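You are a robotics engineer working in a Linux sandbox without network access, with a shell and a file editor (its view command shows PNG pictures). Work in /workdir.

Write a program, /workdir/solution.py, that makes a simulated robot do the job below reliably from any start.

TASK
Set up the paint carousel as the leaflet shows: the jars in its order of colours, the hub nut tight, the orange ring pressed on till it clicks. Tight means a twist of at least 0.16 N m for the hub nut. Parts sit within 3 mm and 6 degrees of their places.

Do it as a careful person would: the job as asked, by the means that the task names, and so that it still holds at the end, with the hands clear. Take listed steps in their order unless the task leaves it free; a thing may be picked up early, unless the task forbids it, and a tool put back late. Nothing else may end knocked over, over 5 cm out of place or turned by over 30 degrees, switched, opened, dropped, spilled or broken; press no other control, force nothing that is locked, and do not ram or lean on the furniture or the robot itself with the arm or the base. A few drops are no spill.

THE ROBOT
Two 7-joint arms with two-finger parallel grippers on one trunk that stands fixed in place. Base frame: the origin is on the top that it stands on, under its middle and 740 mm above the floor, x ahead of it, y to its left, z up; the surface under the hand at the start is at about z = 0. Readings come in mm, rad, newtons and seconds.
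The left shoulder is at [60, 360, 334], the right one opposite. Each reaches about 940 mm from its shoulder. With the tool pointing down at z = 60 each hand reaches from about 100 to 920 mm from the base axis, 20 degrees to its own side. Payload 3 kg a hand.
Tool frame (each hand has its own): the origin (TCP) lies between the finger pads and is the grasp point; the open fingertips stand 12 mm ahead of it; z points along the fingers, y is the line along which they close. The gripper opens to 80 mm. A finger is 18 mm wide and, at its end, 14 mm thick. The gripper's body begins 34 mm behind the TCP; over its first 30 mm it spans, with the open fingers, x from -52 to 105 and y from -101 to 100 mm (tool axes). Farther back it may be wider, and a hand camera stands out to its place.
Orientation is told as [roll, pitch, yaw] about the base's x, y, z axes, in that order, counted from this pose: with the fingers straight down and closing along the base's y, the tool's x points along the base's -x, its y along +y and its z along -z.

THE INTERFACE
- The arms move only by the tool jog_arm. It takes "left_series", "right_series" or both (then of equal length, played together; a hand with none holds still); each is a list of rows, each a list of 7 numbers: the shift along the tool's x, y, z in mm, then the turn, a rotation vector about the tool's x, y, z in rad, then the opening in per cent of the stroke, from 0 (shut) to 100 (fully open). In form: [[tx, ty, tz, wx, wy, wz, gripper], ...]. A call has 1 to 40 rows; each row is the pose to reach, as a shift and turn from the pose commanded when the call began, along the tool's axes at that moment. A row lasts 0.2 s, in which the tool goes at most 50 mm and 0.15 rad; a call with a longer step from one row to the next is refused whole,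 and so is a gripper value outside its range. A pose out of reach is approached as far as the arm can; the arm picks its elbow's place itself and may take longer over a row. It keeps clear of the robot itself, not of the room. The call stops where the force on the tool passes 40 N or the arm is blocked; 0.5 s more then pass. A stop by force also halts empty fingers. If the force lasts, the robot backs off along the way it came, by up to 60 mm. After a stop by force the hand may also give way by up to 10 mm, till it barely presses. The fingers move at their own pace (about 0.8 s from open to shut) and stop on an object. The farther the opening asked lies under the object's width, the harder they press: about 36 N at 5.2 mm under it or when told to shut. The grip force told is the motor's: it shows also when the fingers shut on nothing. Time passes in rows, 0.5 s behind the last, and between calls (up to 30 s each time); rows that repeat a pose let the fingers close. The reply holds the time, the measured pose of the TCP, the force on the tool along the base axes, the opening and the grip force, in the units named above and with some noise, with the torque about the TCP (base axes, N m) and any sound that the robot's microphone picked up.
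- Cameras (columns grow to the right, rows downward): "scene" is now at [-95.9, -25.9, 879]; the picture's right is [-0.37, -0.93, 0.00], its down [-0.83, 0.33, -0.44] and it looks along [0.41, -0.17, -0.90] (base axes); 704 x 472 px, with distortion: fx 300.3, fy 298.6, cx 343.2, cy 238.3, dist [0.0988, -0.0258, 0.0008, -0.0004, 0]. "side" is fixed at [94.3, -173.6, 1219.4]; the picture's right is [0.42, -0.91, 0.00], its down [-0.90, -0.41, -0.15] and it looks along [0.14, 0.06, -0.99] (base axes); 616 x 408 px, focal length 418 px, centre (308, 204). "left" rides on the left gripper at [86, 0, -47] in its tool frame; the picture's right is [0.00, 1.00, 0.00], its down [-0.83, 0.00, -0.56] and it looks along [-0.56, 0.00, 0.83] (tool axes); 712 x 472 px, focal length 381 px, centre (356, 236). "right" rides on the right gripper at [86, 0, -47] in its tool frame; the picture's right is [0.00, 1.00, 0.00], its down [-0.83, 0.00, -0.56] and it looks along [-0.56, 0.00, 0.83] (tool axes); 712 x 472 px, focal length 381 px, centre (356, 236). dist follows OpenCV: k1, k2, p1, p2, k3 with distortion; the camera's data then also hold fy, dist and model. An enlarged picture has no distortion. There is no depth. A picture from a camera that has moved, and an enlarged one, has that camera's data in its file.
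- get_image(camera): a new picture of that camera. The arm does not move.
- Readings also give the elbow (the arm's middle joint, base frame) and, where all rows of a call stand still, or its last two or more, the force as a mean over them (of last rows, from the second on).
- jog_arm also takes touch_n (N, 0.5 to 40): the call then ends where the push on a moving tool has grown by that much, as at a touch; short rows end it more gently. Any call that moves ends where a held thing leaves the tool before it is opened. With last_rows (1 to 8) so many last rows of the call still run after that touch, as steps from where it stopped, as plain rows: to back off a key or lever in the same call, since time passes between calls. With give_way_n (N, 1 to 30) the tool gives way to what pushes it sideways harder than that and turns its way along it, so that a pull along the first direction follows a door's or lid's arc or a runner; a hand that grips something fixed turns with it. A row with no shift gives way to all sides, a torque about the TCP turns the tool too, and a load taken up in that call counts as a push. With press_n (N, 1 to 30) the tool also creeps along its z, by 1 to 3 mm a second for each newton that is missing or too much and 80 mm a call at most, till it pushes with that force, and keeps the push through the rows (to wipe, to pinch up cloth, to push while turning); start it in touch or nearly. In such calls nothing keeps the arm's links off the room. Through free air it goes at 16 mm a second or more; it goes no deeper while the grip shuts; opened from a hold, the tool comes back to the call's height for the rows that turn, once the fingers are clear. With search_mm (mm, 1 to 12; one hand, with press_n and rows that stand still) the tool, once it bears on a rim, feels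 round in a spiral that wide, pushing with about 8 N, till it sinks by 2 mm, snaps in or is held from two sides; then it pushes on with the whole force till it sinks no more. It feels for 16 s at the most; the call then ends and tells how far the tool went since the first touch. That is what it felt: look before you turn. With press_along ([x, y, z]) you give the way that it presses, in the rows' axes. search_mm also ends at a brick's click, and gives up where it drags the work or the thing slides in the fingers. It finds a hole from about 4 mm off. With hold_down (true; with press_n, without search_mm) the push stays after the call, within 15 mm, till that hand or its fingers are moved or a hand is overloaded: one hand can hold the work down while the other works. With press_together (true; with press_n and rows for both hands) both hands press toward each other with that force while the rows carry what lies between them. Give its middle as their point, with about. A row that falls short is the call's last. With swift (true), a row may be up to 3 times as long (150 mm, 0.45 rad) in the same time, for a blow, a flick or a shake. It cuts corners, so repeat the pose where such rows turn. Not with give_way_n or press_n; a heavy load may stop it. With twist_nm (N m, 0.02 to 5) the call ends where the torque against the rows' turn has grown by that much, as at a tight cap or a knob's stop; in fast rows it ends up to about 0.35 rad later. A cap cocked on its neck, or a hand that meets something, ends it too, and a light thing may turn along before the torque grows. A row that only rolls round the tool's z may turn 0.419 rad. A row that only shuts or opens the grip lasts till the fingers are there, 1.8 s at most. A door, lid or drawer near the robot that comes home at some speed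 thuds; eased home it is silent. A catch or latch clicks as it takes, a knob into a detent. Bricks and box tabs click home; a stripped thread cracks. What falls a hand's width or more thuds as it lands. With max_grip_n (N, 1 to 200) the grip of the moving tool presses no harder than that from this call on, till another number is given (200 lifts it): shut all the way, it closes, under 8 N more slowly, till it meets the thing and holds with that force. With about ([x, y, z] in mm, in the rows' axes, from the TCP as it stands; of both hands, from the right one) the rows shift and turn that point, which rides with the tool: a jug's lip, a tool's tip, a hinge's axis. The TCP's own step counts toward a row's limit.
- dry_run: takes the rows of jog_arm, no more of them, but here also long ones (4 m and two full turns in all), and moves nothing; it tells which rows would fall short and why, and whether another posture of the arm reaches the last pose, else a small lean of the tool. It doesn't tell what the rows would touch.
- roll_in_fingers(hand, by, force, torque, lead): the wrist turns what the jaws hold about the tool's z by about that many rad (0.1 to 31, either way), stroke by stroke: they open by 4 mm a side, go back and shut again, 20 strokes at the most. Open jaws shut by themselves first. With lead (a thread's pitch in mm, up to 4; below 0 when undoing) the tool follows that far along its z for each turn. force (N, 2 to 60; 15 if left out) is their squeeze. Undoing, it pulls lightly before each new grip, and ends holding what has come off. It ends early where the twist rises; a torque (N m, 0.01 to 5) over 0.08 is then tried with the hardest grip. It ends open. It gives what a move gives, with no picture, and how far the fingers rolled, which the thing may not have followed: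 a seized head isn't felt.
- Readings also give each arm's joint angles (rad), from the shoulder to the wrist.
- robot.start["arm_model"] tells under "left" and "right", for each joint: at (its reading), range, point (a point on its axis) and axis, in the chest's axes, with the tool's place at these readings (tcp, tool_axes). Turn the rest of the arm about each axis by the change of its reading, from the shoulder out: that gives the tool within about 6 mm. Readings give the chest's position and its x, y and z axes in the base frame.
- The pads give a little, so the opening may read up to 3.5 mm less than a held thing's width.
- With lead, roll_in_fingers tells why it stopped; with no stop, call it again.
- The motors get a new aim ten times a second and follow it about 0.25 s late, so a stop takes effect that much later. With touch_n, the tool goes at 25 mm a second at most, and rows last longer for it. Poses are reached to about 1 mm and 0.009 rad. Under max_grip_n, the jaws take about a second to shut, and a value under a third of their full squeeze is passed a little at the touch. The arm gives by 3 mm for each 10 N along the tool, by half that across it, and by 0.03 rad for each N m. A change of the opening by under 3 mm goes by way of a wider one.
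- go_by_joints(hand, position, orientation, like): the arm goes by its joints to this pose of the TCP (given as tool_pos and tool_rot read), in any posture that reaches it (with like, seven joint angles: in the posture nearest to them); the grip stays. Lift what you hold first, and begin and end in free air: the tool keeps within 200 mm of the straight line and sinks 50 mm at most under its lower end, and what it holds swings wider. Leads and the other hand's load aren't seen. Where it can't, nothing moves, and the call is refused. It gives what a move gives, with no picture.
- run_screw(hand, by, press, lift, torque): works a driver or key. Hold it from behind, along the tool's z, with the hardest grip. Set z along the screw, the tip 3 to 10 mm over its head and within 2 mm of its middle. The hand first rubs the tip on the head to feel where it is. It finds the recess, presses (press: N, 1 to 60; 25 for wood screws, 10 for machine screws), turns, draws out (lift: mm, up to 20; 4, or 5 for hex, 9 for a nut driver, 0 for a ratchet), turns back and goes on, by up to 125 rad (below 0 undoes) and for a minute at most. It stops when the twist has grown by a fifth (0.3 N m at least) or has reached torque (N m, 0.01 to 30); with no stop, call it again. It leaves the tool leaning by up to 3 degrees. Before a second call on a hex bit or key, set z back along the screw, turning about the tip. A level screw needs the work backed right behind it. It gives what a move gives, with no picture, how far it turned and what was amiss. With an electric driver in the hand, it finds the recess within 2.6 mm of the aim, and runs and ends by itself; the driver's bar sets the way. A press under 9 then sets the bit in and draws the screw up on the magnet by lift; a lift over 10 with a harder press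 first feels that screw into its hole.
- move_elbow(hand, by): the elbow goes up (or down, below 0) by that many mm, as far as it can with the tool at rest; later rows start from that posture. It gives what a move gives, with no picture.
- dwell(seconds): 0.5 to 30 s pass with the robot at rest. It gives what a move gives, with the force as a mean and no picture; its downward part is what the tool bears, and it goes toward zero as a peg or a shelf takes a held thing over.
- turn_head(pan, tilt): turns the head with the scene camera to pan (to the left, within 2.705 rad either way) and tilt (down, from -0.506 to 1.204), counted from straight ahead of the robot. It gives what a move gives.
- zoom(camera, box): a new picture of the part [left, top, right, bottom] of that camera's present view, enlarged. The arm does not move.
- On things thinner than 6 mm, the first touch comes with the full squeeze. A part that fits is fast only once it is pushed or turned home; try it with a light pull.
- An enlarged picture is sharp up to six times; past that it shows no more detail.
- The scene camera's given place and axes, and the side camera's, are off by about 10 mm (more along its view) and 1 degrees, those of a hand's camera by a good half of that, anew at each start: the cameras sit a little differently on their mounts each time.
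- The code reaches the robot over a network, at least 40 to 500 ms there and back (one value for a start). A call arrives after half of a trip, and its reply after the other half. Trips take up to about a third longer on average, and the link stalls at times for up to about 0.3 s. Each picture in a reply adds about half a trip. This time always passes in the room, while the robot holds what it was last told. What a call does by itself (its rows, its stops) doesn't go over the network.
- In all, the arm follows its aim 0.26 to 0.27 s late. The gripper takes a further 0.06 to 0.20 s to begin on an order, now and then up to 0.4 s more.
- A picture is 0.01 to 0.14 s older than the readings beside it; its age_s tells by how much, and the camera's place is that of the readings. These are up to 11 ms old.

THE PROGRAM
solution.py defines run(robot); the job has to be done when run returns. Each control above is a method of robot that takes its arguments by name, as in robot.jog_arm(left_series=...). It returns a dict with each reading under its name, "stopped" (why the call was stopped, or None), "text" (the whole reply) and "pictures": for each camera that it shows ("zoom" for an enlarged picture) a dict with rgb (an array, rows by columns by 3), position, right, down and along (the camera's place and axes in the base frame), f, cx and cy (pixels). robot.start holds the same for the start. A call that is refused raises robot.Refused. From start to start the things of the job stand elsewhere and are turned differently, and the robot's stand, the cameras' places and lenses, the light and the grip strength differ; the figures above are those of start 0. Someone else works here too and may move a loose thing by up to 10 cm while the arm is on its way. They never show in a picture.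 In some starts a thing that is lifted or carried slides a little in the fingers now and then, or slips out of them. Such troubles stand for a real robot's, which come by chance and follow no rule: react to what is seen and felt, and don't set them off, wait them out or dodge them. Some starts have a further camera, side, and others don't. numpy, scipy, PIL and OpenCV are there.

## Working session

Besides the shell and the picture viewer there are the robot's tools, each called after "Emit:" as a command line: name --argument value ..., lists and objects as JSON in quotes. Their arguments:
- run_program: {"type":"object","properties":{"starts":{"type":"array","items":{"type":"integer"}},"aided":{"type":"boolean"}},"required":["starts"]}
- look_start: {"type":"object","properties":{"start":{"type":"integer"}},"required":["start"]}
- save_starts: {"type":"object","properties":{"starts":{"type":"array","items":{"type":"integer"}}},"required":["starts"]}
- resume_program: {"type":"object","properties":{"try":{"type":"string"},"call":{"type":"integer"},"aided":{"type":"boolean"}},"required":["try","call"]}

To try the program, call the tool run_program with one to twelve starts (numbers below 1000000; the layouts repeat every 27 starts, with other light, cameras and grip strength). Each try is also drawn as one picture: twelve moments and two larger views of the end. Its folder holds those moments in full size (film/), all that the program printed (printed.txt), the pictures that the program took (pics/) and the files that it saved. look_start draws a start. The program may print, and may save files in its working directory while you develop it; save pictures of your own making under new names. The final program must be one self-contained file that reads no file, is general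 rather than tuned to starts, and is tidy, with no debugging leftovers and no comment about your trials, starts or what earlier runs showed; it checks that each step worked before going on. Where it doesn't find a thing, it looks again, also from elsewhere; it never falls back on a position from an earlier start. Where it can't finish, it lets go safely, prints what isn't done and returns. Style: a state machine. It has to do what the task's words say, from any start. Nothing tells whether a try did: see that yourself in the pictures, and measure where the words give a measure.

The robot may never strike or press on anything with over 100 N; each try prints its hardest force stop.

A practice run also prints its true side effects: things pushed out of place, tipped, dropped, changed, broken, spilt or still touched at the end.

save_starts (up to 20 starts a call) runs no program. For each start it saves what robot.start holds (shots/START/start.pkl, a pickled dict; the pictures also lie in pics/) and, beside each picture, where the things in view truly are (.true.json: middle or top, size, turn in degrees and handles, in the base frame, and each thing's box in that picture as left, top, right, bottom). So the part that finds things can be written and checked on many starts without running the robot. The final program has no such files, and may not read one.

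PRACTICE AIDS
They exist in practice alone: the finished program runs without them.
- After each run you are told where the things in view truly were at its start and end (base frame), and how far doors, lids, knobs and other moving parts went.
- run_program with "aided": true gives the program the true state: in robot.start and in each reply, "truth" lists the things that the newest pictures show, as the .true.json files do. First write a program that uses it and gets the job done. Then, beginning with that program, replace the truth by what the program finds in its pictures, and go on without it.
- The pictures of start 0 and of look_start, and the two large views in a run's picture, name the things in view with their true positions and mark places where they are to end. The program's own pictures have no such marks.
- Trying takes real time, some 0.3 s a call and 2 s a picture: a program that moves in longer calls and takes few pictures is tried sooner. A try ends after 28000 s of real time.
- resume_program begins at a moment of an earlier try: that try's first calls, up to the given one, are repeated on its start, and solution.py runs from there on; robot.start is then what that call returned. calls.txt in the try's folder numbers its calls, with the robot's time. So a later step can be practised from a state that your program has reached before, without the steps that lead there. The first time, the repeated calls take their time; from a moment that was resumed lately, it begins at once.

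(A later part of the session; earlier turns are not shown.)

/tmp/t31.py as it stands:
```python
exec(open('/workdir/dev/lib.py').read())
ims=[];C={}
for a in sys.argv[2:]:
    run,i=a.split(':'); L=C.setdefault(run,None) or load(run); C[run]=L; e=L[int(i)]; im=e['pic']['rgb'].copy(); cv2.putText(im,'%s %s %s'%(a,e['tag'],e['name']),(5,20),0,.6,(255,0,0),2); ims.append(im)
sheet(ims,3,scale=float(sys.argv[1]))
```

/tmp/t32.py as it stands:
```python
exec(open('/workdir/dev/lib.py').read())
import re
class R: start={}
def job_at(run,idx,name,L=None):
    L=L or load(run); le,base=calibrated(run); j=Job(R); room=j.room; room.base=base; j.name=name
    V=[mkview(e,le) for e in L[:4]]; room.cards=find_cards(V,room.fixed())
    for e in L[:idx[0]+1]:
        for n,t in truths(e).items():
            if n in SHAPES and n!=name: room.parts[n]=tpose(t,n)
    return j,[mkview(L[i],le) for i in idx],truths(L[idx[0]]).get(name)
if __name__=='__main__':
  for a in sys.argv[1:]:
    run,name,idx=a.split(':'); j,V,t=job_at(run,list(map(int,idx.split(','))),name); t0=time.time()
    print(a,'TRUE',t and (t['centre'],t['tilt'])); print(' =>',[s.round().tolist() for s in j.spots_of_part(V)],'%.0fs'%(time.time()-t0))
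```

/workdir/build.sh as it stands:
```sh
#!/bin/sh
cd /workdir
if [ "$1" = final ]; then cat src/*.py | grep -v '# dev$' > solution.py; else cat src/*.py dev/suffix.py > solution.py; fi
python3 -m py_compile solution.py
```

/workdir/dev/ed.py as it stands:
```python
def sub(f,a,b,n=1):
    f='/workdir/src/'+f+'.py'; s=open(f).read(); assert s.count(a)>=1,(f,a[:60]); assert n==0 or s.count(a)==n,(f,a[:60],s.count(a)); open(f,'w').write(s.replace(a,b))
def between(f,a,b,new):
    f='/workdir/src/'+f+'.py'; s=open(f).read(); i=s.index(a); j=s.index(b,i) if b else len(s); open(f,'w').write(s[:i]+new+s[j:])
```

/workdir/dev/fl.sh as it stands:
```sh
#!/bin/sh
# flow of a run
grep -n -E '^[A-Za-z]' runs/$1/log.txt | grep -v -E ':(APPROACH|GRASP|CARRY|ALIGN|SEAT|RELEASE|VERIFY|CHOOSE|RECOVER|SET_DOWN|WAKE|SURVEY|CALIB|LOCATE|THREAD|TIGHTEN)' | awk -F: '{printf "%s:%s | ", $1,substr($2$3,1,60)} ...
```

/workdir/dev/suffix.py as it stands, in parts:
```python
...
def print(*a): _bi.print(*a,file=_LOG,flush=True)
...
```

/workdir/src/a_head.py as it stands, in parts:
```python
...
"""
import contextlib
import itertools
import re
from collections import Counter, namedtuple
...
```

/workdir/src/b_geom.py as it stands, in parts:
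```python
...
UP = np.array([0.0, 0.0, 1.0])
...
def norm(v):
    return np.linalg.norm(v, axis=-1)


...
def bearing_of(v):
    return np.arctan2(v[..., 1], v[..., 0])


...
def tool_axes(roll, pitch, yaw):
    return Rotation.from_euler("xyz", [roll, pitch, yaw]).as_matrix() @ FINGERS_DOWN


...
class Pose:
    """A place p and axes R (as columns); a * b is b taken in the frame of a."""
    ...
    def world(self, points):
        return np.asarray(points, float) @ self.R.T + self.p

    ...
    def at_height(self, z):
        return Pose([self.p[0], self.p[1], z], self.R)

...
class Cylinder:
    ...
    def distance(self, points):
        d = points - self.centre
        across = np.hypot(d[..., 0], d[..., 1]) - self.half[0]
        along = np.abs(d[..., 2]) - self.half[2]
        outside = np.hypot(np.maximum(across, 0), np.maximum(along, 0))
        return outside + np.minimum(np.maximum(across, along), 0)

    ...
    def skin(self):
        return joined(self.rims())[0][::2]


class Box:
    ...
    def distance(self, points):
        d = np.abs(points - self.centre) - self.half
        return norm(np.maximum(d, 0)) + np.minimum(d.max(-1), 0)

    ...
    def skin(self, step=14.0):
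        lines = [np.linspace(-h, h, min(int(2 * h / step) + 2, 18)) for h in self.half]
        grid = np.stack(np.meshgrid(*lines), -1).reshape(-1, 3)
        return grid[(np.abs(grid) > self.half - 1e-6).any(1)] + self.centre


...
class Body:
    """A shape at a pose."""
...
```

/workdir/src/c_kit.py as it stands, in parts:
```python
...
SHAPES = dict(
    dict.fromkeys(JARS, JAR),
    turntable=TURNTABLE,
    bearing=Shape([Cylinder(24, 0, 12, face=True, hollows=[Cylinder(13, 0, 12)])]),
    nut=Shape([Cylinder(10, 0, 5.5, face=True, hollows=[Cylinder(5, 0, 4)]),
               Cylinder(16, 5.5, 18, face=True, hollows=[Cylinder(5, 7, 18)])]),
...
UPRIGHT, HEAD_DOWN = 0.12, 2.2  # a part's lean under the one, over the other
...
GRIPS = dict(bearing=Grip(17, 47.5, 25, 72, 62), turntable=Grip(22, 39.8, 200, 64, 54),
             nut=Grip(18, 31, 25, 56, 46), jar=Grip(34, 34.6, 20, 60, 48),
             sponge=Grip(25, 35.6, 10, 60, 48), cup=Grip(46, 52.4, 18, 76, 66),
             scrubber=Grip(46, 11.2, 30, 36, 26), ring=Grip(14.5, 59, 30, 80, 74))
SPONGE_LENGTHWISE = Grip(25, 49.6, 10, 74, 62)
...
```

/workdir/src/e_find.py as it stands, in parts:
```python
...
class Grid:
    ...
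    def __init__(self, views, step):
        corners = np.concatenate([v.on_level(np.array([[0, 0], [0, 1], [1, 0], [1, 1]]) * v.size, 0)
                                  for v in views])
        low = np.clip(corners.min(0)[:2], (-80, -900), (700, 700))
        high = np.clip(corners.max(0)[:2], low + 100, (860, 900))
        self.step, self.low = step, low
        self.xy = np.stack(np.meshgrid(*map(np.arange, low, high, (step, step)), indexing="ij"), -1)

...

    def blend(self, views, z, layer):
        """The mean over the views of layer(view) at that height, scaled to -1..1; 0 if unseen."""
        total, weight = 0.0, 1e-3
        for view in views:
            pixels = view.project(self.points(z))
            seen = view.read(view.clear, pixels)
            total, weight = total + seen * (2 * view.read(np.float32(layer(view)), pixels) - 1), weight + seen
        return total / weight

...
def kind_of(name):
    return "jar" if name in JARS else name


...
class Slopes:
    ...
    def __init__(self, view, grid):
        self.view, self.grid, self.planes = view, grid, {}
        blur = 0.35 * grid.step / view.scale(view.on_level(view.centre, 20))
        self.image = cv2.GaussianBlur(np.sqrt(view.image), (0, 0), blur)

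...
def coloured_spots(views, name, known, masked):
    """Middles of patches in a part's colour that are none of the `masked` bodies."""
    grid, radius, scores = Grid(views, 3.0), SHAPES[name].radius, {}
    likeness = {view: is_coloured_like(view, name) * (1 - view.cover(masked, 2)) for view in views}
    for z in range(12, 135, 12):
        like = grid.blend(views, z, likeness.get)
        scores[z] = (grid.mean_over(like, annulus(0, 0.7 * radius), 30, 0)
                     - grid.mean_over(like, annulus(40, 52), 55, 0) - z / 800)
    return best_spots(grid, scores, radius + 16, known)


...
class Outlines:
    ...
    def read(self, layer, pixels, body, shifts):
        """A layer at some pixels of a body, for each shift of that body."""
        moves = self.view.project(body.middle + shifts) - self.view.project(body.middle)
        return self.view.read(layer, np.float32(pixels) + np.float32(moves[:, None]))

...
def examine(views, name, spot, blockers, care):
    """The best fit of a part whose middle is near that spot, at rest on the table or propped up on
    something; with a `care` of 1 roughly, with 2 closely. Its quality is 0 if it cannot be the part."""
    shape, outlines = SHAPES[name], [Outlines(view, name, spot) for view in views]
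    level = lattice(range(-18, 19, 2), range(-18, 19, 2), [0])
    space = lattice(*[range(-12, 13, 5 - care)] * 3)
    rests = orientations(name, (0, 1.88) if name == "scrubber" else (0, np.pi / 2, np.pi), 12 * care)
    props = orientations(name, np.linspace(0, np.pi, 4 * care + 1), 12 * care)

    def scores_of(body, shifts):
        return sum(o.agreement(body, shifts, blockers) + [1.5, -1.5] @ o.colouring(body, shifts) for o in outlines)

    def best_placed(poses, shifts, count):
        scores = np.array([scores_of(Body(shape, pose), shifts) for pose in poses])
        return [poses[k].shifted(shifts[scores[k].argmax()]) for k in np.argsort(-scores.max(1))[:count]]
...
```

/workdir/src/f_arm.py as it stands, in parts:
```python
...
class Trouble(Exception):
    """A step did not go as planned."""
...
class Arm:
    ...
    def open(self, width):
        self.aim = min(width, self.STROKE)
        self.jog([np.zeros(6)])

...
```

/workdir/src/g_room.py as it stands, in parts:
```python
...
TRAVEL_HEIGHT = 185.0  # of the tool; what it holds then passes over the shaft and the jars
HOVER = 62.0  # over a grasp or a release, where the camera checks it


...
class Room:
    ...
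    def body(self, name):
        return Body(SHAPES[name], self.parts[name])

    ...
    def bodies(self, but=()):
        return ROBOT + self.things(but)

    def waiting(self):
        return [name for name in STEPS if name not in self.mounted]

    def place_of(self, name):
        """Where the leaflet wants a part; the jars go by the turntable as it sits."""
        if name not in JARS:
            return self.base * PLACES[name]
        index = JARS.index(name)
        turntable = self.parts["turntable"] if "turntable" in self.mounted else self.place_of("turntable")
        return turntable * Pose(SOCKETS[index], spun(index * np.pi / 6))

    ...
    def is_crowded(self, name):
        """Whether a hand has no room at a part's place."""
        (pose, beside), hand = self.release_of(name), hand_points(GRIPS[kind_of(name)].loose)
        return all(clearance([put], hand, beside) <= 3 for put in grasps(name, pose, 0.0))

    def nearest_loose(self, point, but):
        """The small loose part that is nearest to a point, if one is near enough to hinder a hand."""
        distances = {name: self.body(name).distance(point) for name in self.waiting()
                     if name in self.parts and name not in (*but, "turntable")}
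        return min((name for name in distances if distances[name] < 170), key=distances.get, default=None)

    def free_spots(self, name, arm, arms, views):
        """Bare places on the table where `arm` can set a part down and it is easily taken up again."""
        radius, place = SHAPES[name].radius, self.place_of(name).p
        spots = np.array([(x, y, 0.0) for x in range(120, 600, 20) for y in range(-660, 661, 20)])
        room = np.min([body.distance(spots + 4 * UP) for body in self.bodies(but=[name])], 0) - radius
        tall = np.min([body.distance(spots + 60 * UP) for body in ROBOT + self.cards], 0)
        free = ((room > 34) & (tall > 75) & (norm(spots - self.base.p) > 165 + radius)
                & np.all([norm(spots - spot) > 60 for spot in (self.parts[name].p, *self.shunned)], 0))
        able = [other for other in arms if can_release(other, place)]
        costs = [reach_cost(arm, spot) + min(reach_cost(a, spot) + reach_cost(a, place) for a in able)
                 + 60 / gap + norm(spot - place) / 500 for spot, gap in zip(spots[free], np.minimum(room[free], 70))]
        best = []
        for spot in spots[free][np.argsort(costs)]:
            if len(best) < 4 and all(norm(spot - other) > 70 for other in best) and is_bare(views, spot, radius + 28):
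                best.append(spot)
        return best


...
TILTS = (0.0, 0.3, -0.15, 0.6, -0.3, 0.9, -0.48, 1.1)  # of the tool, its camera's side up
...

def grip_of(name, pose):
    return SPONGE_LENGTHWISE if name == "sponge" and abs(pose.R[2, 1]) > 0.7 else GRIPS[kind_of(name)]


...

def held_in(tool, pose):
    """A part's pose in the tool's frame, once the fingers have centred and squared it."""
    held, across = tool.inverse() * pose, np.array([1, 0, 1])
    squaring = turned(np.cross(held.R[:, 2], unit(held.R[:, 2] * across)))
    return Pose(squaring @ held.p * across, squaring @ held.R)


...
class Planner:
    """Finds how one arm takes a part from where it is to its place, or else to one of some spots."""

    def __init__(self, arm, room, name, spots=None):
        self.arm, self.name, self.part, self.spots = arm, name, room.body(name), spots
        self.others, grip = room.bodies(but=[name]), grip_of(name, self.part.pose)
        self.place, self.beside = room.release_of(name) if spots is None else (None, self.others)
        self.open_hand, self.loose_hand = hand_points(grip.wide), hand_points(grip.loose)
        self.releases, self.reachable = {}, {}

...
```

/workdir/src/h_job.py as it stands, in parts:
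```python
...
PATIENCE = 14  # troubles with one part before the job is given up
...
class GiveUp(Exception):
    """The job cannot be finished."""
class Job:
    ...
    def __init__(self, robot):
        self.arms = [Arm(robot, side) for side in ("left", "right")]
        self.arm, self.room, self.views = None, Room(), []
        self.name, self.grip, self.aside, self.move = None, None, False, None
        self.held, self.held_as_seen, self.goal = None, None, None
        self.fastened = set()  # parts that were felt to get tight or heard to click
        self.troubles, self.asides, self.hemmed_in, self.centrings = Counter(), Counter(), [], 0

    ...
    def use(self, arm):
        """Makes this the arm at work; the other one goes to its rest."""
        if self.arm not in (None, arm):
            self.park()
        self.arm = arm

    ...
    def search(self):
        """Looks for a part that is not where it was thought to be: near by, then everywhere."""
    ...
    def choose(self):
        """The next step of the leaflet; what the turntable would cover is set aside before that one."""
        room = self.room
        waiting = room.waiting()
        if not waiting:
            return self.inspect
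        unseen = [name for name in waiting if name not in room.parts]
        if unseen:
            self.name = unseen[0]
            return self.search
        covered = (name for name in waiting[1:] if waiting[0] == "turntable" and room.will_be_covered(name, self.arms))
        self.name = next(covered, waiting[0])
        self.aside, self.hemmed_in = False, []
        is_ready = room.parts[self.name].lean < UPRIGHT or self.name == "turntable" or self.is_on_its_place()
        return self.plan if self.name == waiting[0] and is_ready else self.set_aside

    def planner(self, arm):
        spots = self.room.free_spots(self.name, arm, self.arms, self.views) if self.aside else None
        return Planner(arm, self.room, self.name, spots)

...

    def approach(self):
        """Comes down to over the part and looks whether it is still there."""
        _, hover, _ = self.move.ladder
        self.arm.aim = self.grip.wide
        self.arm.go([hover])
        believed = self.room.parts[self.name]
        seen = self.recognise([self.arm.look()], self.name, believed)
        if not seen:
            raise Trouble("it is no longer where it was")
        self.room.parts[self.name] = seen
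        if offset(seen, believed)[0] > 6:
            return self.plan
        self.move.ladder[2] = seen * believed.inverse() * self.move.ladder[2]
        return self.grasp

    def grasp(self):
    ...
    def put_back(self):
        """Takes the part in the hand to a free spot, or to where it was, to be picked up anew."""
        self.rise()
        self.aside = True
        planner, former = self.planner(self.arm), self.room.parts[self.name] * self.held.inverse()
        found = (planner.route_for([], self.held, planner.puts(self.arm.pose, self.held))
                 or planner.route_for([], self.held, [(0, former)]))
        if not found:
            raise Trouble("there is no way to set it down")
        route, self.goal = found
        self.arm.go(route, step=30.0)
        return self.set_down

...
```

View /workdir/v/a.png

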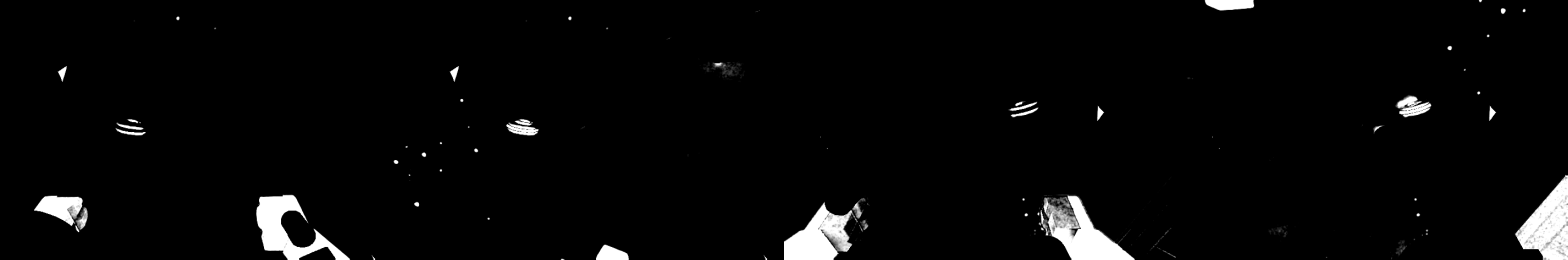

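```bash
cd /workdir && python3 - <<'E'
exec(open('dev/ed.py').read())
sub('e_find','''    def blend(self, views, z, layer):
        """The mean over the views of layer(view) at that height, scaled to -1..1; 0 if unseen."""
        total, weight = 0.0, 1e-3
''','''    def blend(self, views, z, layer, unseen=0.0):
        """The mean over the views of layer(view) at that height, scaled to -1..1."""
        total, weight = 1e-3 * unseen, 1e-3
''')
sub('e_find','like = grid.blend(views, z, likeness.get)','like = grid.blend(views, z, likeness.get, unseen=-1.0)')

# planner: grip as a parameter, second tier of grasps, true hindrances
sub('g_room','''    def nearest_loose(self, point, but):
        """The small loose part that is nearest to a point, if one is near enough to hinder a hand."""
        distances = {name: self.body(name).distance(point) for name in self.waiting()
                     if name in self.parts and name not in (*but, "turntable")}
        return min((name for name in distances if distances[name] < 170), key=distances.get, default=None)

    def free_spots(self, name, arm, arms, views):
        """Bare places on the table where `arm` can set a part down and it is easily taken up again."""''','''    def loose_near(self, point, but):
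        """The small loose parts that are near enough to a point to hinder a hand there, the nearest first."""
        distances = {name: self.body(name).distance(point) for name in self.waiting()
                     if name in self.parts and name not in (*but, "turntable")}
        return sorted((name for name in distances if distances[name] < HAND_ROOM), key=distances.get)

    def lacking(self, names):
        """The room as it would be without these parts."""
        room = copy.copy(self)
        room.parts = {name: pose for name, pose in self.parts.items() if name not in names}
        return room

    def free_spots(self, name, arm, arms, views, crowded):
        """Bare places on the table, away from the `crowded` ones, where `arm` can set a part down
        and it is easily taken up again."""''')
sub('g_room','''                 + 60 / gap + norm(spot - place) / 500 for spot, gap in zip(spots[free], np.minimum(room[free], 70))]''','''                 + 60 / gap + norm(spot - place) / 500 + 20 * sum(norm(spot - p) < HAND_ROOM + radius for p in crowded)
                 for spot, gap in zip(spots[free], np.minimum(room[free], 70))]''')
sub('g_room','HOVER = 62.0  # over a grasp or a release, where the camera checks it','HOVER = 62.0  # over a grasp or a release, where the camera checks it\nHAND_ROOM = 150.0  # things nearer than this to a grasp may be in the way')
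sub('a_head','import contextlib\n','import contextlib\nimport copy\n')
between('g_room','def grip_of','def held_in','''def grips_of(name, pose):
    """The grip for a part that rests like this; then the same with the fingers only just open enough."""
    grip = SPONGE_LENGTHWISE if name == "sponge" and abs(pose.R[2, 1]) > 0.7 else GRIPS[kind_of(name)]
    return grip, grip._replace(wide=grip.width + 9, loose=grip.width + 9)


def grasps(name, pose, tilt):
    """Poses of the tool that hold a part across its axis, however it rests."""
    along, part = GRIPS[kind_of(name)].height, Body(SHAPES[name], pose)
    height = part.shape.height
    point = pose.world((height - along if pose.lean > HEAD_DOWN else min(along, height + 5 * pose.R[2, 2])) * UP)
    point[2] = max(point[2], 2.5 + 12 * np.cos(tilt) + 9 * abs(np.sin(tilt)))
    if np.sin(pose.lean) > UPRIGHT:
        yaw, count = bearing_of(pose.R[:, 2]), 2
    else:
        yaw, count = pose.yaw, 2 if name == "sponge" else 24
    lifts = (0, 5) if point[2] < part.skin()[:, 2].min() + 22 and part.skin()[:, 2].min() > 2 else (0,)
    return [Pose(point + lift * UP, tool_axes(0, tilt, yaw + k * 2 * np.pi / count))
            for lift in lifts for k in range(count)]


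''')
sub('g_room','''    def __init__(self, arm, room, name, spots=None):
        self.arm, self.name, self.part, self.spots = arm, name, room.body(name), spots
        self.others, grip = room.bodies(but=[name]), grip_of(name, self.part.pose)
''','''    def __init__(self, arm, room, name, grip, spots=None):
        self.arm, self.name, self.part, self.spots = arm, name, room.body(name), spots
        self.others = room.bodies(but=[name])
''')
between('h_job','    def planner(self','    def approach','''    def planner(self, arm, room):
        spots = room.free_spots(self.name, arm, self.arms, self.views, self.hemmed_in.values()) if self.aside else None
        return Planner(arm, room, self.name, self.grip, spots)

    def offers(self, room):
        """(planner, its grasps) for the part in that room, the easiest first."""
        pose = room.parts[self.name]
        tilts = TILTS[::-1] if pose.lean > 1 else TILTS if self.aside or self.name == "turntable" else TILTS[:1]
        for self.grip in grips_of(self.name, pose)[:1 + self.aside]:
            planners = [self.planner(arm, room) for arm in self.arms]
            for tilt in tilts:
                offers = [(planner, picks) for planner in planners if (picks := planner.picks(tilt))]
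                print("   offers", tilt, "aside" * self.aside, self.grip.wide, [(p.arm.side, len(k), round(k[0][0], 1)) for p, k in offers])  # dev
                yield from sorted(offers, key=lambda offer: offer[1][0][0] + (offer[0].arm is not self.arm))

    def plan(self):
        """Finds an arm and a grasp. A part that cannot go straight to its place is set aside first."""
        for planner, picks in self.offers(self.room):
            self.use(planner.arm)
            self.move = planner.search(picks, self.travel)
            if self.move:
                return self.approach
        if self.name in self.room.mounted:
            raise GiveUp(f"{self.name}: no arm can turn it to the middle of its play")
        return self.make_room if self.aside or self.room.is_crowded(self.name) else self.set_aside

    def set_aside(self):
        self.aside = True
        self.asides[self.name] += 1
        if self.asides[self.name] > PATIENCE:
            raise GiveUp(f"{self.name}: no arm can take it to its place")
        return self.plan

    def make_room(self):
        """Turns to a neighbour that keeps the hand from the part, or from its place."""
        room = self.room
        self.hemmed_in[self.name] = (room.parts[self.name] if self.aside else room.place_of(self.name)).at_height(0).p
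        neighbours = room.loose_near(self.hemmed_in[self.name], but=self.hemmed_in)
        for count, neighbour in enumerate(neighbours, 1):
            cleared = room.lacking(neighbours[:count])
            if any(self.offers(cleared)) if self.aside else not cleared.is_crowded(self.name):
                self.name = neighbour
                return self.set_aside
        self.troubles[self.name] += PATIENCE // 3
        raise Trouble("no arm can get at it")

''')
sub('h_job','self.aside, self.hemmed_in = False, []','self.aside, self.hemmed_in = False, {}')
sub('h_job','Counter(), Counter(), [], 0','Counter(), Counter(), {}, 0')
sub('h_job','planner, former = self.planner(self.arm),','planner, former = self.planner(self.arm, self.room),')
E
python3 /tmp/t32.py 031_start54:bearing:12,13 031_start65:teal:10| cut -c1-150 | grep -v "q 0.[012]"; python3 /tmp/t8.py 27 29 31 38 2>&1 | cut -c1-600
```

```text
031_start54:bearing:12,13 TRUE ([191.0, -228.0, 24.0], 90)
   examine [ 193. -230.   24.] -> [ 190.2 -228.    24. ] [ 0.84 -0.54  0.  ] q 0.37 n 208 [0.26 0.07] | 1.6:0.37 1.6:0.35 1.6:0.33 1.6:0.00
   examine [ 223. -506.   12.] -> [ 230.2 -491.    24. ] [-0.89  0.46  0.  ] q 0.30 n 63 [0.49 0.37] | 1.6:0.30 1.6:0.26 1.6:0.26 0.9:0.00
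   examine [ 217. -461.   48.] -> [ 229.1 -478.4   24. ] [-0.88  0.47  0.  ] q 0.30 n 61 [0.44 0.34] | 1.6:0.30 1.6:0.27 1.6:0.27 0.8:0.00
   examine [ 262. -104.   12.] -> [ 251.9 -111.5   24. ] [-1.   -0.05  0.  ] q 0.34 n 193 [0.87 0.52] | 1.6:0.34 1.6:0.33 0.0:0.00 0.8:0.00
   examine [ 284. -323.   12.] -> [ 280.1 -325.3   17.6] [ 0.02 -0.07  1.  ] q 0.32 n 159 [0.94 0.82] | 0.1:0.32 1.6:0.31 1.6:0.29 0.0:0.00
 => [[190.0, -228.0, 24.0], [252.0, -112.0, 24.0], [280.0, -325.0, 18.0]] 18s
031_start65:teal:10 TRUE ([94.0, 490.0, 21.0], 0)
   examine [ 85. 490.  12.] -> [ 85.2 487.4  21. ] [0. 0. 1.] q 0.52 n 81 [0.7  0.08] | 0.0:0.52 3.1:0.49 1.6:0.36 0.1:0.00
 => [[85.0, 487.0, 21.0], [90.0, 892.0, 18.0]] 9s
27 36s bearing l t0.0 c10 | purple l t0.0 c3 ->520,340 | white l t0.0 c4 ->460,400 | sponge r t0.0 c3 ->460,-420 | red r t0.3 c14 ->400,160 | sponge l t0.0 c12 | scrubber l t0.0 c11
29 29s bearing r t0.0 c12 | sponge r t0.0 c4 ->500,-320 | pink r t-0.3 c9 ->520,-220
31 30s bearing l t0.0 c9 | orange r t0.0 c4 ->580,-400 | red r t0.0 c9 | yellow r t0.3 c14 ->420,-220
38 39s nut r t0.0 c5 ->460,-100 | red r t0.0 c5 ->300,-80 | blue l t0.0 c4 ->440,500 | yellow r t0.0 c9 | teal r t-0.1 c11 ->500,-260 | brown l t0.0 c9 | black l t0.0 c9 | white l t0.0 c3 ->420,-120 | cup r t0.0 c4 ->500,-260
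```

```bash
cd /workdir && python3 - <<'E'
exec(open('dev/ed.py').read())
sub('e_find','(0, np.pi / 2, np.pi), 12 * care)','(0, np.pi / 2, np.pi), 24)')
E
./build.sh && python3 -c "import solution"
```

```text
(no output)
```

Emit:
run_program --starts '[81,92,91,93]' --aided true

```text
start 81: the program ran to its end; ended at 1492 s after 871 calls; force stops 0; side effects: none; picture: runs/032_start81/film.png
truly, at the start (base frame, mm): thrust bearing middle [94.0, -160.0, 6.0], turned 36.0 degrees; turntable middle [320.0, -549.0, 16.0], turned 112.0 degrees; red paint jar middle [86.0, 46.0, 21.0], turned 6.0 degrees; orange paint jar middle [241.0, 78.0, 21.0], turned -119.0 degrees; yellow paint jar middle [392.0, 331.0, 21.0], turned 142.0 degrees; green paint jar middle [301.0, 149.0, 21.0], turned 138.0 degrees; teal paint jar middle [438.0, 85.0, 21.0], turned 11.0 degrees; blue paint jar middle [361.0, 38.0, 21.0], turned -153.0 degrees; purple paint jar middle [325.0, -32.0, 21.0], turned -44.0 degrees; pink paint jar middle [482.0, -85.0, 21.0], turned -102.0 degrees; brown paint jar middle [170.0, 20.0, 21.0], turned 125.0 degrees; black paint jar middle [202.0, 152.0, 21.0], turned 160.0 degrees; grey paint jar middle [387.0, 245.0, 21.0], turned 169.0 degrees; white paint jar middle [216.0, -163.0, 21.0], turned 16.0 degrees; rinse cup middle [512.0, 5.0, 28.0], turned -110.0 degrees; brush scrubber middle [419.0, -37.0, 24.0], turned 84.0 degrees
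truly, at the end (base frame, mm): thrust bearing middle [319.0, -160.0, 51.0], turned 49.0 degrees; turntable middle [320.0, -160.0, 73.0], turned -89.0 degrees; red paint jar middle [233.0, -161.0, 83.0], turned -23.0 degrees; orange paint jar middle [245.0, -204.0, 83.0], turned -103.0 degrees; yellow paint jar middle [278.0, -237.0, 83.0], turned 142.0 degrees; green paint jar middle [321.0, -248.0, 83.0], turned 34.0 degrees; teal paint jar middle [366.0, -236.0, 83.0], turned -63.0 degrees; blue paint jar middle [397.0, -203.0, 83.0], turned 179.0 degrees; purple paint jar middle [409.0, -159.0, 83.0], turned -44.0 degrees; pink paint jar middle [396.0, -116.0, 83.0], turned -56.0 degrees; brown paint jar middle [363.0, -83.0, 83.0], turned 112.0 degrees; black paint jar middle [319.0, -71.0, 83.0], turned -157.0 degrees; grey paint jar middle [275.0, -85.0, 83.0], turned -130.0 degrees; white paint jar middle [243.0, -117.0, 83.0], turned -89.0 degrees; rinse cup middle [285.0, -335.0, 33.0], turned 56.0 degrees; brush scrubber middle [286.0, -336.0, 33.0], turned -63.0 degrees
left: [] {'bearing': 2, 'red': 1, 'black': 1}

start 92: the program ran to its end; ended at 1632 s after 886 calls; force stops 0; side effects: none; picture: runs/032_start92/film.png
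truly, at the start (base frame, mm): thrust bearing middle [199.0, -20.0, 6.0], turned 51.0 degrees; turntable middle [341.0, -262.0, 16.0], turned 140.0 degrees; red paint jar middle [284.0, 318.0, 21.0], turned 10.0 degrees; orange paint jar middle [595.0, 356.0, 21.0], turned 145.0 degrees; yellow paint jar middle [207.0, 134.0, 21.0], turned -86.0 degrees; green paint jar middle [460.0, 384.0, 21.0], turned -62.0 degrees; blue paint jar middle [489.0, 240.0, 21.0], turned 1.0 degrees; purple paint jar middle [417.0, 662.0, 21.0], turned -78.0 degrees; pink paint jar middle [529.0, 309.0, 21.0], turned 74.0 degrees; brown paint jar middle [389.0, 355.0, 21.0], turned -65.0 degrees; black paint jar middle [252.0, 530.0, 21.0], turned -166.0 degrees; grey paint jar middle [195.0, 259.0, 21.0], turned -123.0 degrees; white paint jar middle [578.0, 661.0, 21.0], turned 49.0 degrees; rinse cup middle [477.0, 9.0, 28.0], turned -61.0 degrees; brush scrubber middle [343.0, 534.0, 24.0], turned -80.0 degrees; blotting block middle [280.0, 449.0, 13.0], turned 8.0 degrees
truly, at the end (base frame, mm): thrust bearing middle [370.0, 190.0, 51.0], turned 95.0 degrees; turntable middle [370.0, 190.0, 73.0], turned -90.0 degrees; red paint jar middle [282.0, 189.0, 83.0], turned 9.0 degrees; orange paint jar middle [294.0, 145.0, 83.0], turned 85.0 degrees; yellow paint jar middle [326.0, 114.0, 83.0], turned 34.0 degrees; green paint jar middle [370.0, 102.0, 83.0], turned -136.0 degrees; teal paint jar middle [414.0, 113.0, 83.0], turned -38.0 degrees; blue paint jar middle [446.0, 146.0, 83.0], turned 16.0 degrees; purple paint jar middle [458.0, 190.0, 83.0], turned -167.0 degrees; pink paint jar middle [446.0, 234.0, 83.0], turned 105.0 degrees; brown paint jar middle [413.0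, 266.0, 83.0], turned -34.0 degrees; black paint jar middle [369.0, 278.0, 83.0], turned 178.0 degrees; grey paint jar middle [325.0, 266.0, 83.0], turned -93.0 degrees; white paint jar middle [293.0, 233.0, 83.0], turned 3.0 degrees; rinse cup middle [335.0, 15.0, 33.0], turned -143.0 degrees; brush scrubber middle [335.0, 15.0, 33.0], turned -148.0 degrees
left: [] {'black': 1}

start 91: the program ran to its end; ended at 1192 s after 959 calls; force stops 0; side effects: none; picture: runs/032_start91/film.png
truly, at the start (base frame, mm): thrust bearing middle [171.0, -214.0, 6.0], turned -98.0 degrees; turntable middle [336.0, -563.0, 16.0], turned 117.0 degrees; red paint jar middle [62.0, 233.0, 21.0], turned 91.0 degrees; orange paint jar middle [172.0, -143.0, 21.0], turned -145.0 degrees; yellow paint jar middle [421.0, -233.0, 21.0], turned 80.0 degrees; green paint jar middle [319.0, -5.0, 21.0], turned -179.0 degrees; teal paint jar middle [112.0, -133.0, 21.0], turned -5.0 degrees; blue paint jar middle [528.0, -26.0, 21.0], turned -50.0 degrees; purple paint jar middle [261.0, 202.0, 21.0], turned -165.0 degrees; pink paint jar middle [57.0, -75.0, 21.0], turned 3.0 degrees; brown paint jar middle [485.0, 202.0, 21.0], turned 173.0 degrees; black paint jar middle [186.0, 117.0, 21.0], turned 36.0 degrees; grey paint jar middle [489.0, 311.0, 21.0], turned -146.0 degrees; white paint jar middle [171.0, -53.0, 21.0], turned 127.0 degrees; rinse cup middle [373.0, 160.0, 28.0], turned 95.0 degrees; brush scrubber middle [438.0, -129.0, 24.0], turned -151.0 degrees
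truly, at the end (base frame, mm): thrust bearing middle [320.0, -160.0, 51.0], turned -83.0 degrees; turntable middle [320.0, -160.0, 73.0], turned -90.0 degrees; red paint jar middle [441.0, -440.0, 21.0], turned -179.0 degrees; orange paint jar middle [220.0, 21.0, 21.0], turned -56.0 degrees; yellow paint jar middle [560.0, 401.0, 21.0], turned -161.0 degrees; green paint jar middle [319.0, -5.0, 21.0], turned -179.0 degrees; teal paint jar middle [112.0, -133.0, 21.0], turned -5.0 degrees; blue paint jar middle [528.0, -26.0, 21.0], turned -50.0 degrees; purple paint jar middle [261.0, 202.0, 21.0], turned -165.0 degrees; pink paint jar middle [57.0, -75.0, 21.0], turned 3.0 degrees; brown paint jar middle [485.0, 202.0, 21.0], turned 173.0 degrees; black paint jar middle [186.0, 117.0, 21.0], turned 36.0 degrees; grey paint jar middle [489.0, 311.0, 21.0], turned -146.0 degrees; white paint jar middle [171.0, -53.0, 21.0], turned 127.0 degrees; rinse cup middle [375.0, 164.0, 28.0], turned 96.0 degrees; brush scrubber middle [500.0, 101.0, 24.0], turned -121.0 degrees
left: ['red', 'orange', 'yellow', 'green', 'teal', 'blue', 'purple', 'pink', 'brown', 'black', 'grey', 'white', 'sponge', 'cup', 'scrubber', 'ring'] {'red': 1}

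start 93: the program ran to its end; ended at 1053 s after 660 calls; force stops 0; side effects: none; picture: runs/032_start93/film.png
truly, at the start (base frame, mm): thrust bearing middle [523.0, -125.0, 6.0], turned -142.0 degrees; turntable middle [357.0, -424.0, 16.0], turned 51.0 degrees; red paint jar middle [320.0, 290.0, 21.0], turned 77.0 degrees; orange paint jar middle [566.0, 28.0, 21.0], turned -11.0 degrees; yellow paint jar middle [382.0, 101.0, 21.0], turned 89.0 degrees; green paint jar middle [488.0, 378.0, 21.0], turned 39.0 degrees; teal paint jar middle [476.0, 218.0, 21.0], turned 148.0 degrees; blue paint jar middle [402.0, 331.0, 21.0], turned -66.0 degrees; purple paint jar middle [330.0, 416.0, 21.0], turned 77.0 degrees; pink paint jar middle [186.0, 235.0, 21.0], turned -57.0 degrees; brown paint jar middle [261.0, 322.0, 21.0], turned 162.0 degrees; black paint jar middle [236.0, 17.0, 21.0], turned -93.0 degrees; grey paint jar middle [135.0, 45.0, 21.0], turned -162.0 degrees; white paint jar middle [570.0, 143.0, 21.0], turned -177.0 degrees; rinse cup middle [557.0, 284.0, 28.0], turned 35.0 degrees; brush scrubber middle [364.0, 200.0, 24.0], turned -97.0 degrees
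truly, at the end (base frame, mm): thrust bearing middle [370.0, -10.0, 51.0], turned -166.0 degrees; turntable middle [370.0, -10.0, 73.0], turned -89.0 degrees; red paint jar middle [282.0, -11.0, 83.0], turned 63.0 degrees; orange paint jar middle [295.0, -54.0, 83.0], turned 126.0 degrees; yellow paint jar middle [326.0, -87.0, 83.0], turned 104.0 degrees; green paint jar middle [371.0, -98.0, 83.0], turned 54.0 degrees; teal paint jar middle [414.0, -85.0, 83.0], turned 89.0 degrees; blue paint jar middle [446.0, -53.0, 83.0], turned -140.0 degrees; purple paint jar middle [457.0, -10.0, 83.0], turned 19.0 degrees; pink paint jar middle [446.0, 35.0, 83.0], turned -87.0 degrees; brown paint jar middle [414.0, 68.0, 83.0], turned 177.0 degrees; black paint jar middle [370.0, 78.0, 83.0], turned -157.0 degrees; grey paint jar middle [325.0, 67.0, 83.0], turned 153.0 degrees; white paint jar middle [293.0, 34.0, 83.0], turned 92.0 degrees; rinse cup middle [557.0, 284.0, 28.0], turned 35.0 degrees; brush scrubber middle [364.0, 200.0, 24.0], turned -97.0 degrees
left: ['sponge', 'cup', 'scrubber', 'ring'] {'bearing': 1, 'black': 1, 'sponge': 15}
```

```bash
cd /workdir; for s in 81 92 91 93; do echo "== $s"; dev/fl.sh 032_start$s 1500; done
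```

```text
== 81
35:P bearing | 52:bearing the left arm was stopped | 55:SEARCH bearing | 87:P bearing | 104:bearing the left arm was stopped | 107:SEARCH bearing | 137:P bearing | 169:P purple | 201:P white | 233:P sponge | 266:P turntable | 300:P nut | 381:P red | 383:P red | 416:P red | 444:P red | 452:red it is no longer where it was | 455:SEARCH red | 475:P red | 513:P orange | 548:P yellow | 584:P green | 619:P teal | 654:P blue | 689:P purple | 724:P pink | 759:P brown | 794:P black | 816:black the right arm was stopped | 819:SEARCH black | 843:P black | 877:P grey | 912:P white | 949:P sponge | 953:P sponge | 986:P sponge | 1021:P cup | 1058:P scrubber | 1092:P ring | 1113:SNAP_ON ring | 1125:INSPECT ring | 1149:FINISH ring | 1151:All parts are in their places. | 1152:END calls 866 dry 241 | 

== 92
35:P bearing | 67:P nut | 99:P red | 135:P blue | 170:P turntable | 204:P nut | 290:P red | 327:P orange | 364:P yellow | 403:P green | 442:P teal | 444:P teal | 488:P teal | 524:P blue | 559:P purple | 594:P pink | 629:P brown | 664:P black | 721:black the left arm fell short of its aim | 723:PUT_BACK black | 737:P black | 772:P grey | 815:P white | 817:P white | 850:P white | 886:P sponge | 888:MAKE_ROOM sponge | 889:P cup | 921:P sponge | 937:P sponge | 985:P sponge | 1019:P cup | 1052:P scrubber | 1086:P ring | 1107:SNAP_ON ring | 1119:INSPECT ring | 1142:P turntable | 1154:CENTRE turntable | 1163:INSPECT turntable | 1186:FINISH turntable | 1188:All parts are in their places. | 1189:END calls 884 dry 269 | 

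== 91
34:P bearing | 67:P nut | 99:P orange | 133:P yellow | 165:P scrubber | 197:P turntable | 232:P nut | 316:P red | 318:P red | 359:red it met something on its way down to the table | 362:PUT_BACK red | 376:P red | 404:P red | 435:P red | 463:P red | 494:P red | 522:P red | 553:P red | 581:P red | 612:P red | 640:P red | 671:P red | 699:P red | 730:P red | 758:P red | 789:P red | 817:P red | 848:P red | 876:P red | 907:P red | 935:P red | 966:P red | 994:P red | 1025:P red | 1053:P red | 1084:P red | 1112:P red | 1143:P red | 1171:red no arm can take it to its place | 1172:FINISH red | 1173:Not done red, orange, yellow, green, teal, blue, purple, pin | 1174:END calls 959 dry 483 | 

== 93
34:P bearing | 52:bearing the left arm was stopped | 55:SEARCH bearing | 76:P bearing | 109:P yellow | 141:P black | 150:black it is no longer where it was | 153:SEARCH black | 172:P ring | 203:P turntable | 263:P nut | 346:P red | 381:P orange | 416:P yellow | 452:P green | 487:P teal | 522:P blue | 557:P purple | 594:P pink | 633:P brown | 669:P black | 704:P grey | 743:P white | 780:P sponge | 782:P sponge | 809:MAKE_ROOM sponge | 811:sponge no arm can get at it | 814:SEARCH sponge | 835:P sponge | 837:P sponge | 859:MAKE_ROOM sponge | 861:sponge no arm can get at it | 864:SEARCH sponge | 885:P sponge | 887:P sponge | 909:MAKE_ROOM sponge | 911:sponge no arm can get at it | 912:FINISH sponge | 913:Not done sponge, cup, scrubber, ring | 914:END calls 659 dry 194 | 
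```

```bash
cd /workdir && S(){ sed -n "$2p" runs/032_start$1/log.txt | cut -c1-${3:-215}; echo; }; S 81 44,53; S 81 96,104; S 81 808,816; S 93 44,52
```

```text
    46 119.0 jog l 5 {'touch_n': 4} [93.8, -160.9, 29.8] [0.002, 0.001, -2.356] F [-0.8, 0.0, 0.2] Mz 0.04 o 72.0 q3 0.0
    47 121.4 jog l 8 {'touch_n': 4} [94.0, -160.4, 17.8] [0.002, 0.001, -2.356] F [0.1, -0.5, 0.1] Mz -0.01 o 72.0 q3 0.002
    48 123.8 jog l 2 {'max_grip_n': 25} [94.0, -160.3, 17.1] [0.0, 0.001, -2.356] F [-0.2, -1.3, 0.0] Mz 0.0 o 46.8 q3 0.003
    pic 11 left ('TRUE', [94.0, -160.0, 6.0], 36.0, 0, 'in tool', [0.2, -0.2, 11.1])
   held [-0.2 -0.  17.1] seen [-1.67 -0.   17.6 ] (0.6372549019607843, 102)
CARRY bearing real 151
    50 127.0 jog l 5  [94.1, -160.7, 80.2] [0.0, 0.001, -2.356] F [-0.8, 1.0, -0.1] Mz -0.01 o 15.8 q3 0.016 stopped in row 5 (left hand): the held thing left the tool; the commanded pose is now the measured one
  TROUBLE the left arm was stopped: stopped in row 5 (left hand): the held thing left the tool; the commanded pose is now the measured one
bearing: the left arm was stopped: stopped in row 5 (left hand): the held thing left the tool; the commanded pose is now the measured one
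RECOVER bearing real 154

    93 192.5 jog l 5 {'touch_n': 4} [98.1, -166.5, 29.4] [0.002, 0.002, -2.337] F [0.4, 0.8, 0.9] Mz 0.01 o 72.0 q3 0.033
    94 194.9 jog l 8 {'touch_n': 4} [97.6, -166.8, 16.6] [-0.005, -0.002, -2.337] F [-0.6, -0.3, 0.1] Mz -0.02 o 72.0 q3 0.044
    95 197.1 jog l 2 {'max_grip_n': 25} [97.5, -166.8, 16.6] [-0.005, -0.002, -2.337] F [1.3, 0.3, 0.3] Mz -0.01 o 46.9 q3 0.044
    pic 21 left ('TRUE', [98.0, -167.0, 6.0], 26.0, 0, 'in tool', [0.2, 0.6, 10.6])
   held [ 0.35  0.   16.6 ] seen [-1.64 -0.   17.49] (0.76, 100)
CARRY bearing real 217
    97 200.1 jog l 5  [96.8, -166.9, 77.5] [0.003, 0.005, -2.347] F [1.1, 0.3, 0.1] Mz 0.02 o 11.0 q3 0.058 stopped in row 5 (left hand): the held thing left the tool; the commanded pose is now the measured one
  TROUBLE the left arm was stopped: stopped in row 5 (left hand): the held thing left the tool; the commanded pose is now the measured one
bearing: the left arm was stopped: stopped in row 5 (left hand): the held thing left the tool; the commanded pose is now the measured one

    631 1078.9 jog r 5 {'touch_n': 4} [203.1, 152.2, 46.7] [-0.002, 0.0, 2.881] F [0.1, -1.2, -0.1] Mz -0.02 o 60.0 q3 0.045
    632 1081.3 jog r 8 {'touch_n': 4} [203.1, 151.7, 34.0] [0.0, 0.0, 2.873] F [0.2, 0.2, 0.1] Mz 0.01 o 60.0 q3 0.042
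    633 1083.7 jog r 2 {'max_grip_n': 20} [203.0, 151.7, 34.0] [0.0, 0.0, 2.873] F [-0.7, -0.8, -0.4] Mz 0.03 o 34.9 q3 0.042
    pic 104 right ('TRUE', [202.0, 152.0, 21.0], 160.0, 0, 'in tool', [-1.0, -0.0, 13.0])
   held [-0.57 -0.   34.  ] seen [ 0.9   0.   31.56] (0.5555555555555556, 108)
CARRY black real 1001
    635 1087.0 jog r 5  [202.5, 152.3, 96.2] [0.005, 0.0, 2.882] F [0.2, -1.6, 0.1] Mz 0.0 o 4.4 q3 0.072 stopped in row 5 (right hand): the held thing left the tool; the commanded pose is now the measured one
  TROUBLE the right arm was stopped: stopped in row 5 (right hand): the held thing left the tool; the commanded pose is now the measured one
black: the right arm was stopped: stopped in row 5 (right hand): the held thing left the tool; the commanded pose is now the measured one

    46 109.5 jog l 8 {'touch_n': 4} [521.8, -124.7, 16.9] [-0.002, 0.005, -1.042] F [0.6, 0.2, -0.1] Mz -0.02 o 71.9 q3 0.021
    47 111.5 jog l 2 {'max_grip_n': 25} [521.2, -125.0, 17.2] [-0.005, -0.002, -1.042] F [0.1, 0.1, 3.2] Mz 0.0 o 47.0 q3 0.026
    pic 11 left ('TRUE', [522.0, -125.0, 6.0], -142.0, 0, 'in tool', [-0.4, 0.7, 11.2])
   held [ 0.47  0.   17.2 ] seen [-2.5  -0.   19.26] (0.6880733944954128, 109)
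CARRY bearing real 140
    49 113.6 jog l 5  [523.2, -124.9, 78.7] [0.002, 0.0, -1.051] F [0.9, -0.4, -0.8] Mz -0.02 o 47.0 q3 0.03
    50 116.4 jog l 14  [405.0, -37.3, 186.5] [0.002, -0.005, -1.244] F [-0.5, -0.6, 0.7] Mz -0.01 o 0.1 q3 0.112 heard: thud stopped in row 11 (left hand): the held thing left the tool; the commanded pose is now the
  TROUBLE the left arm was stopped: stopped in row 11 (left hand): the held thing left the tool; the commanded pose is now the measured one
bearing: the left arm was stopped: stopped in row 11 (left hand): the held thing left the tool; the commanded pose is now the measured one
```

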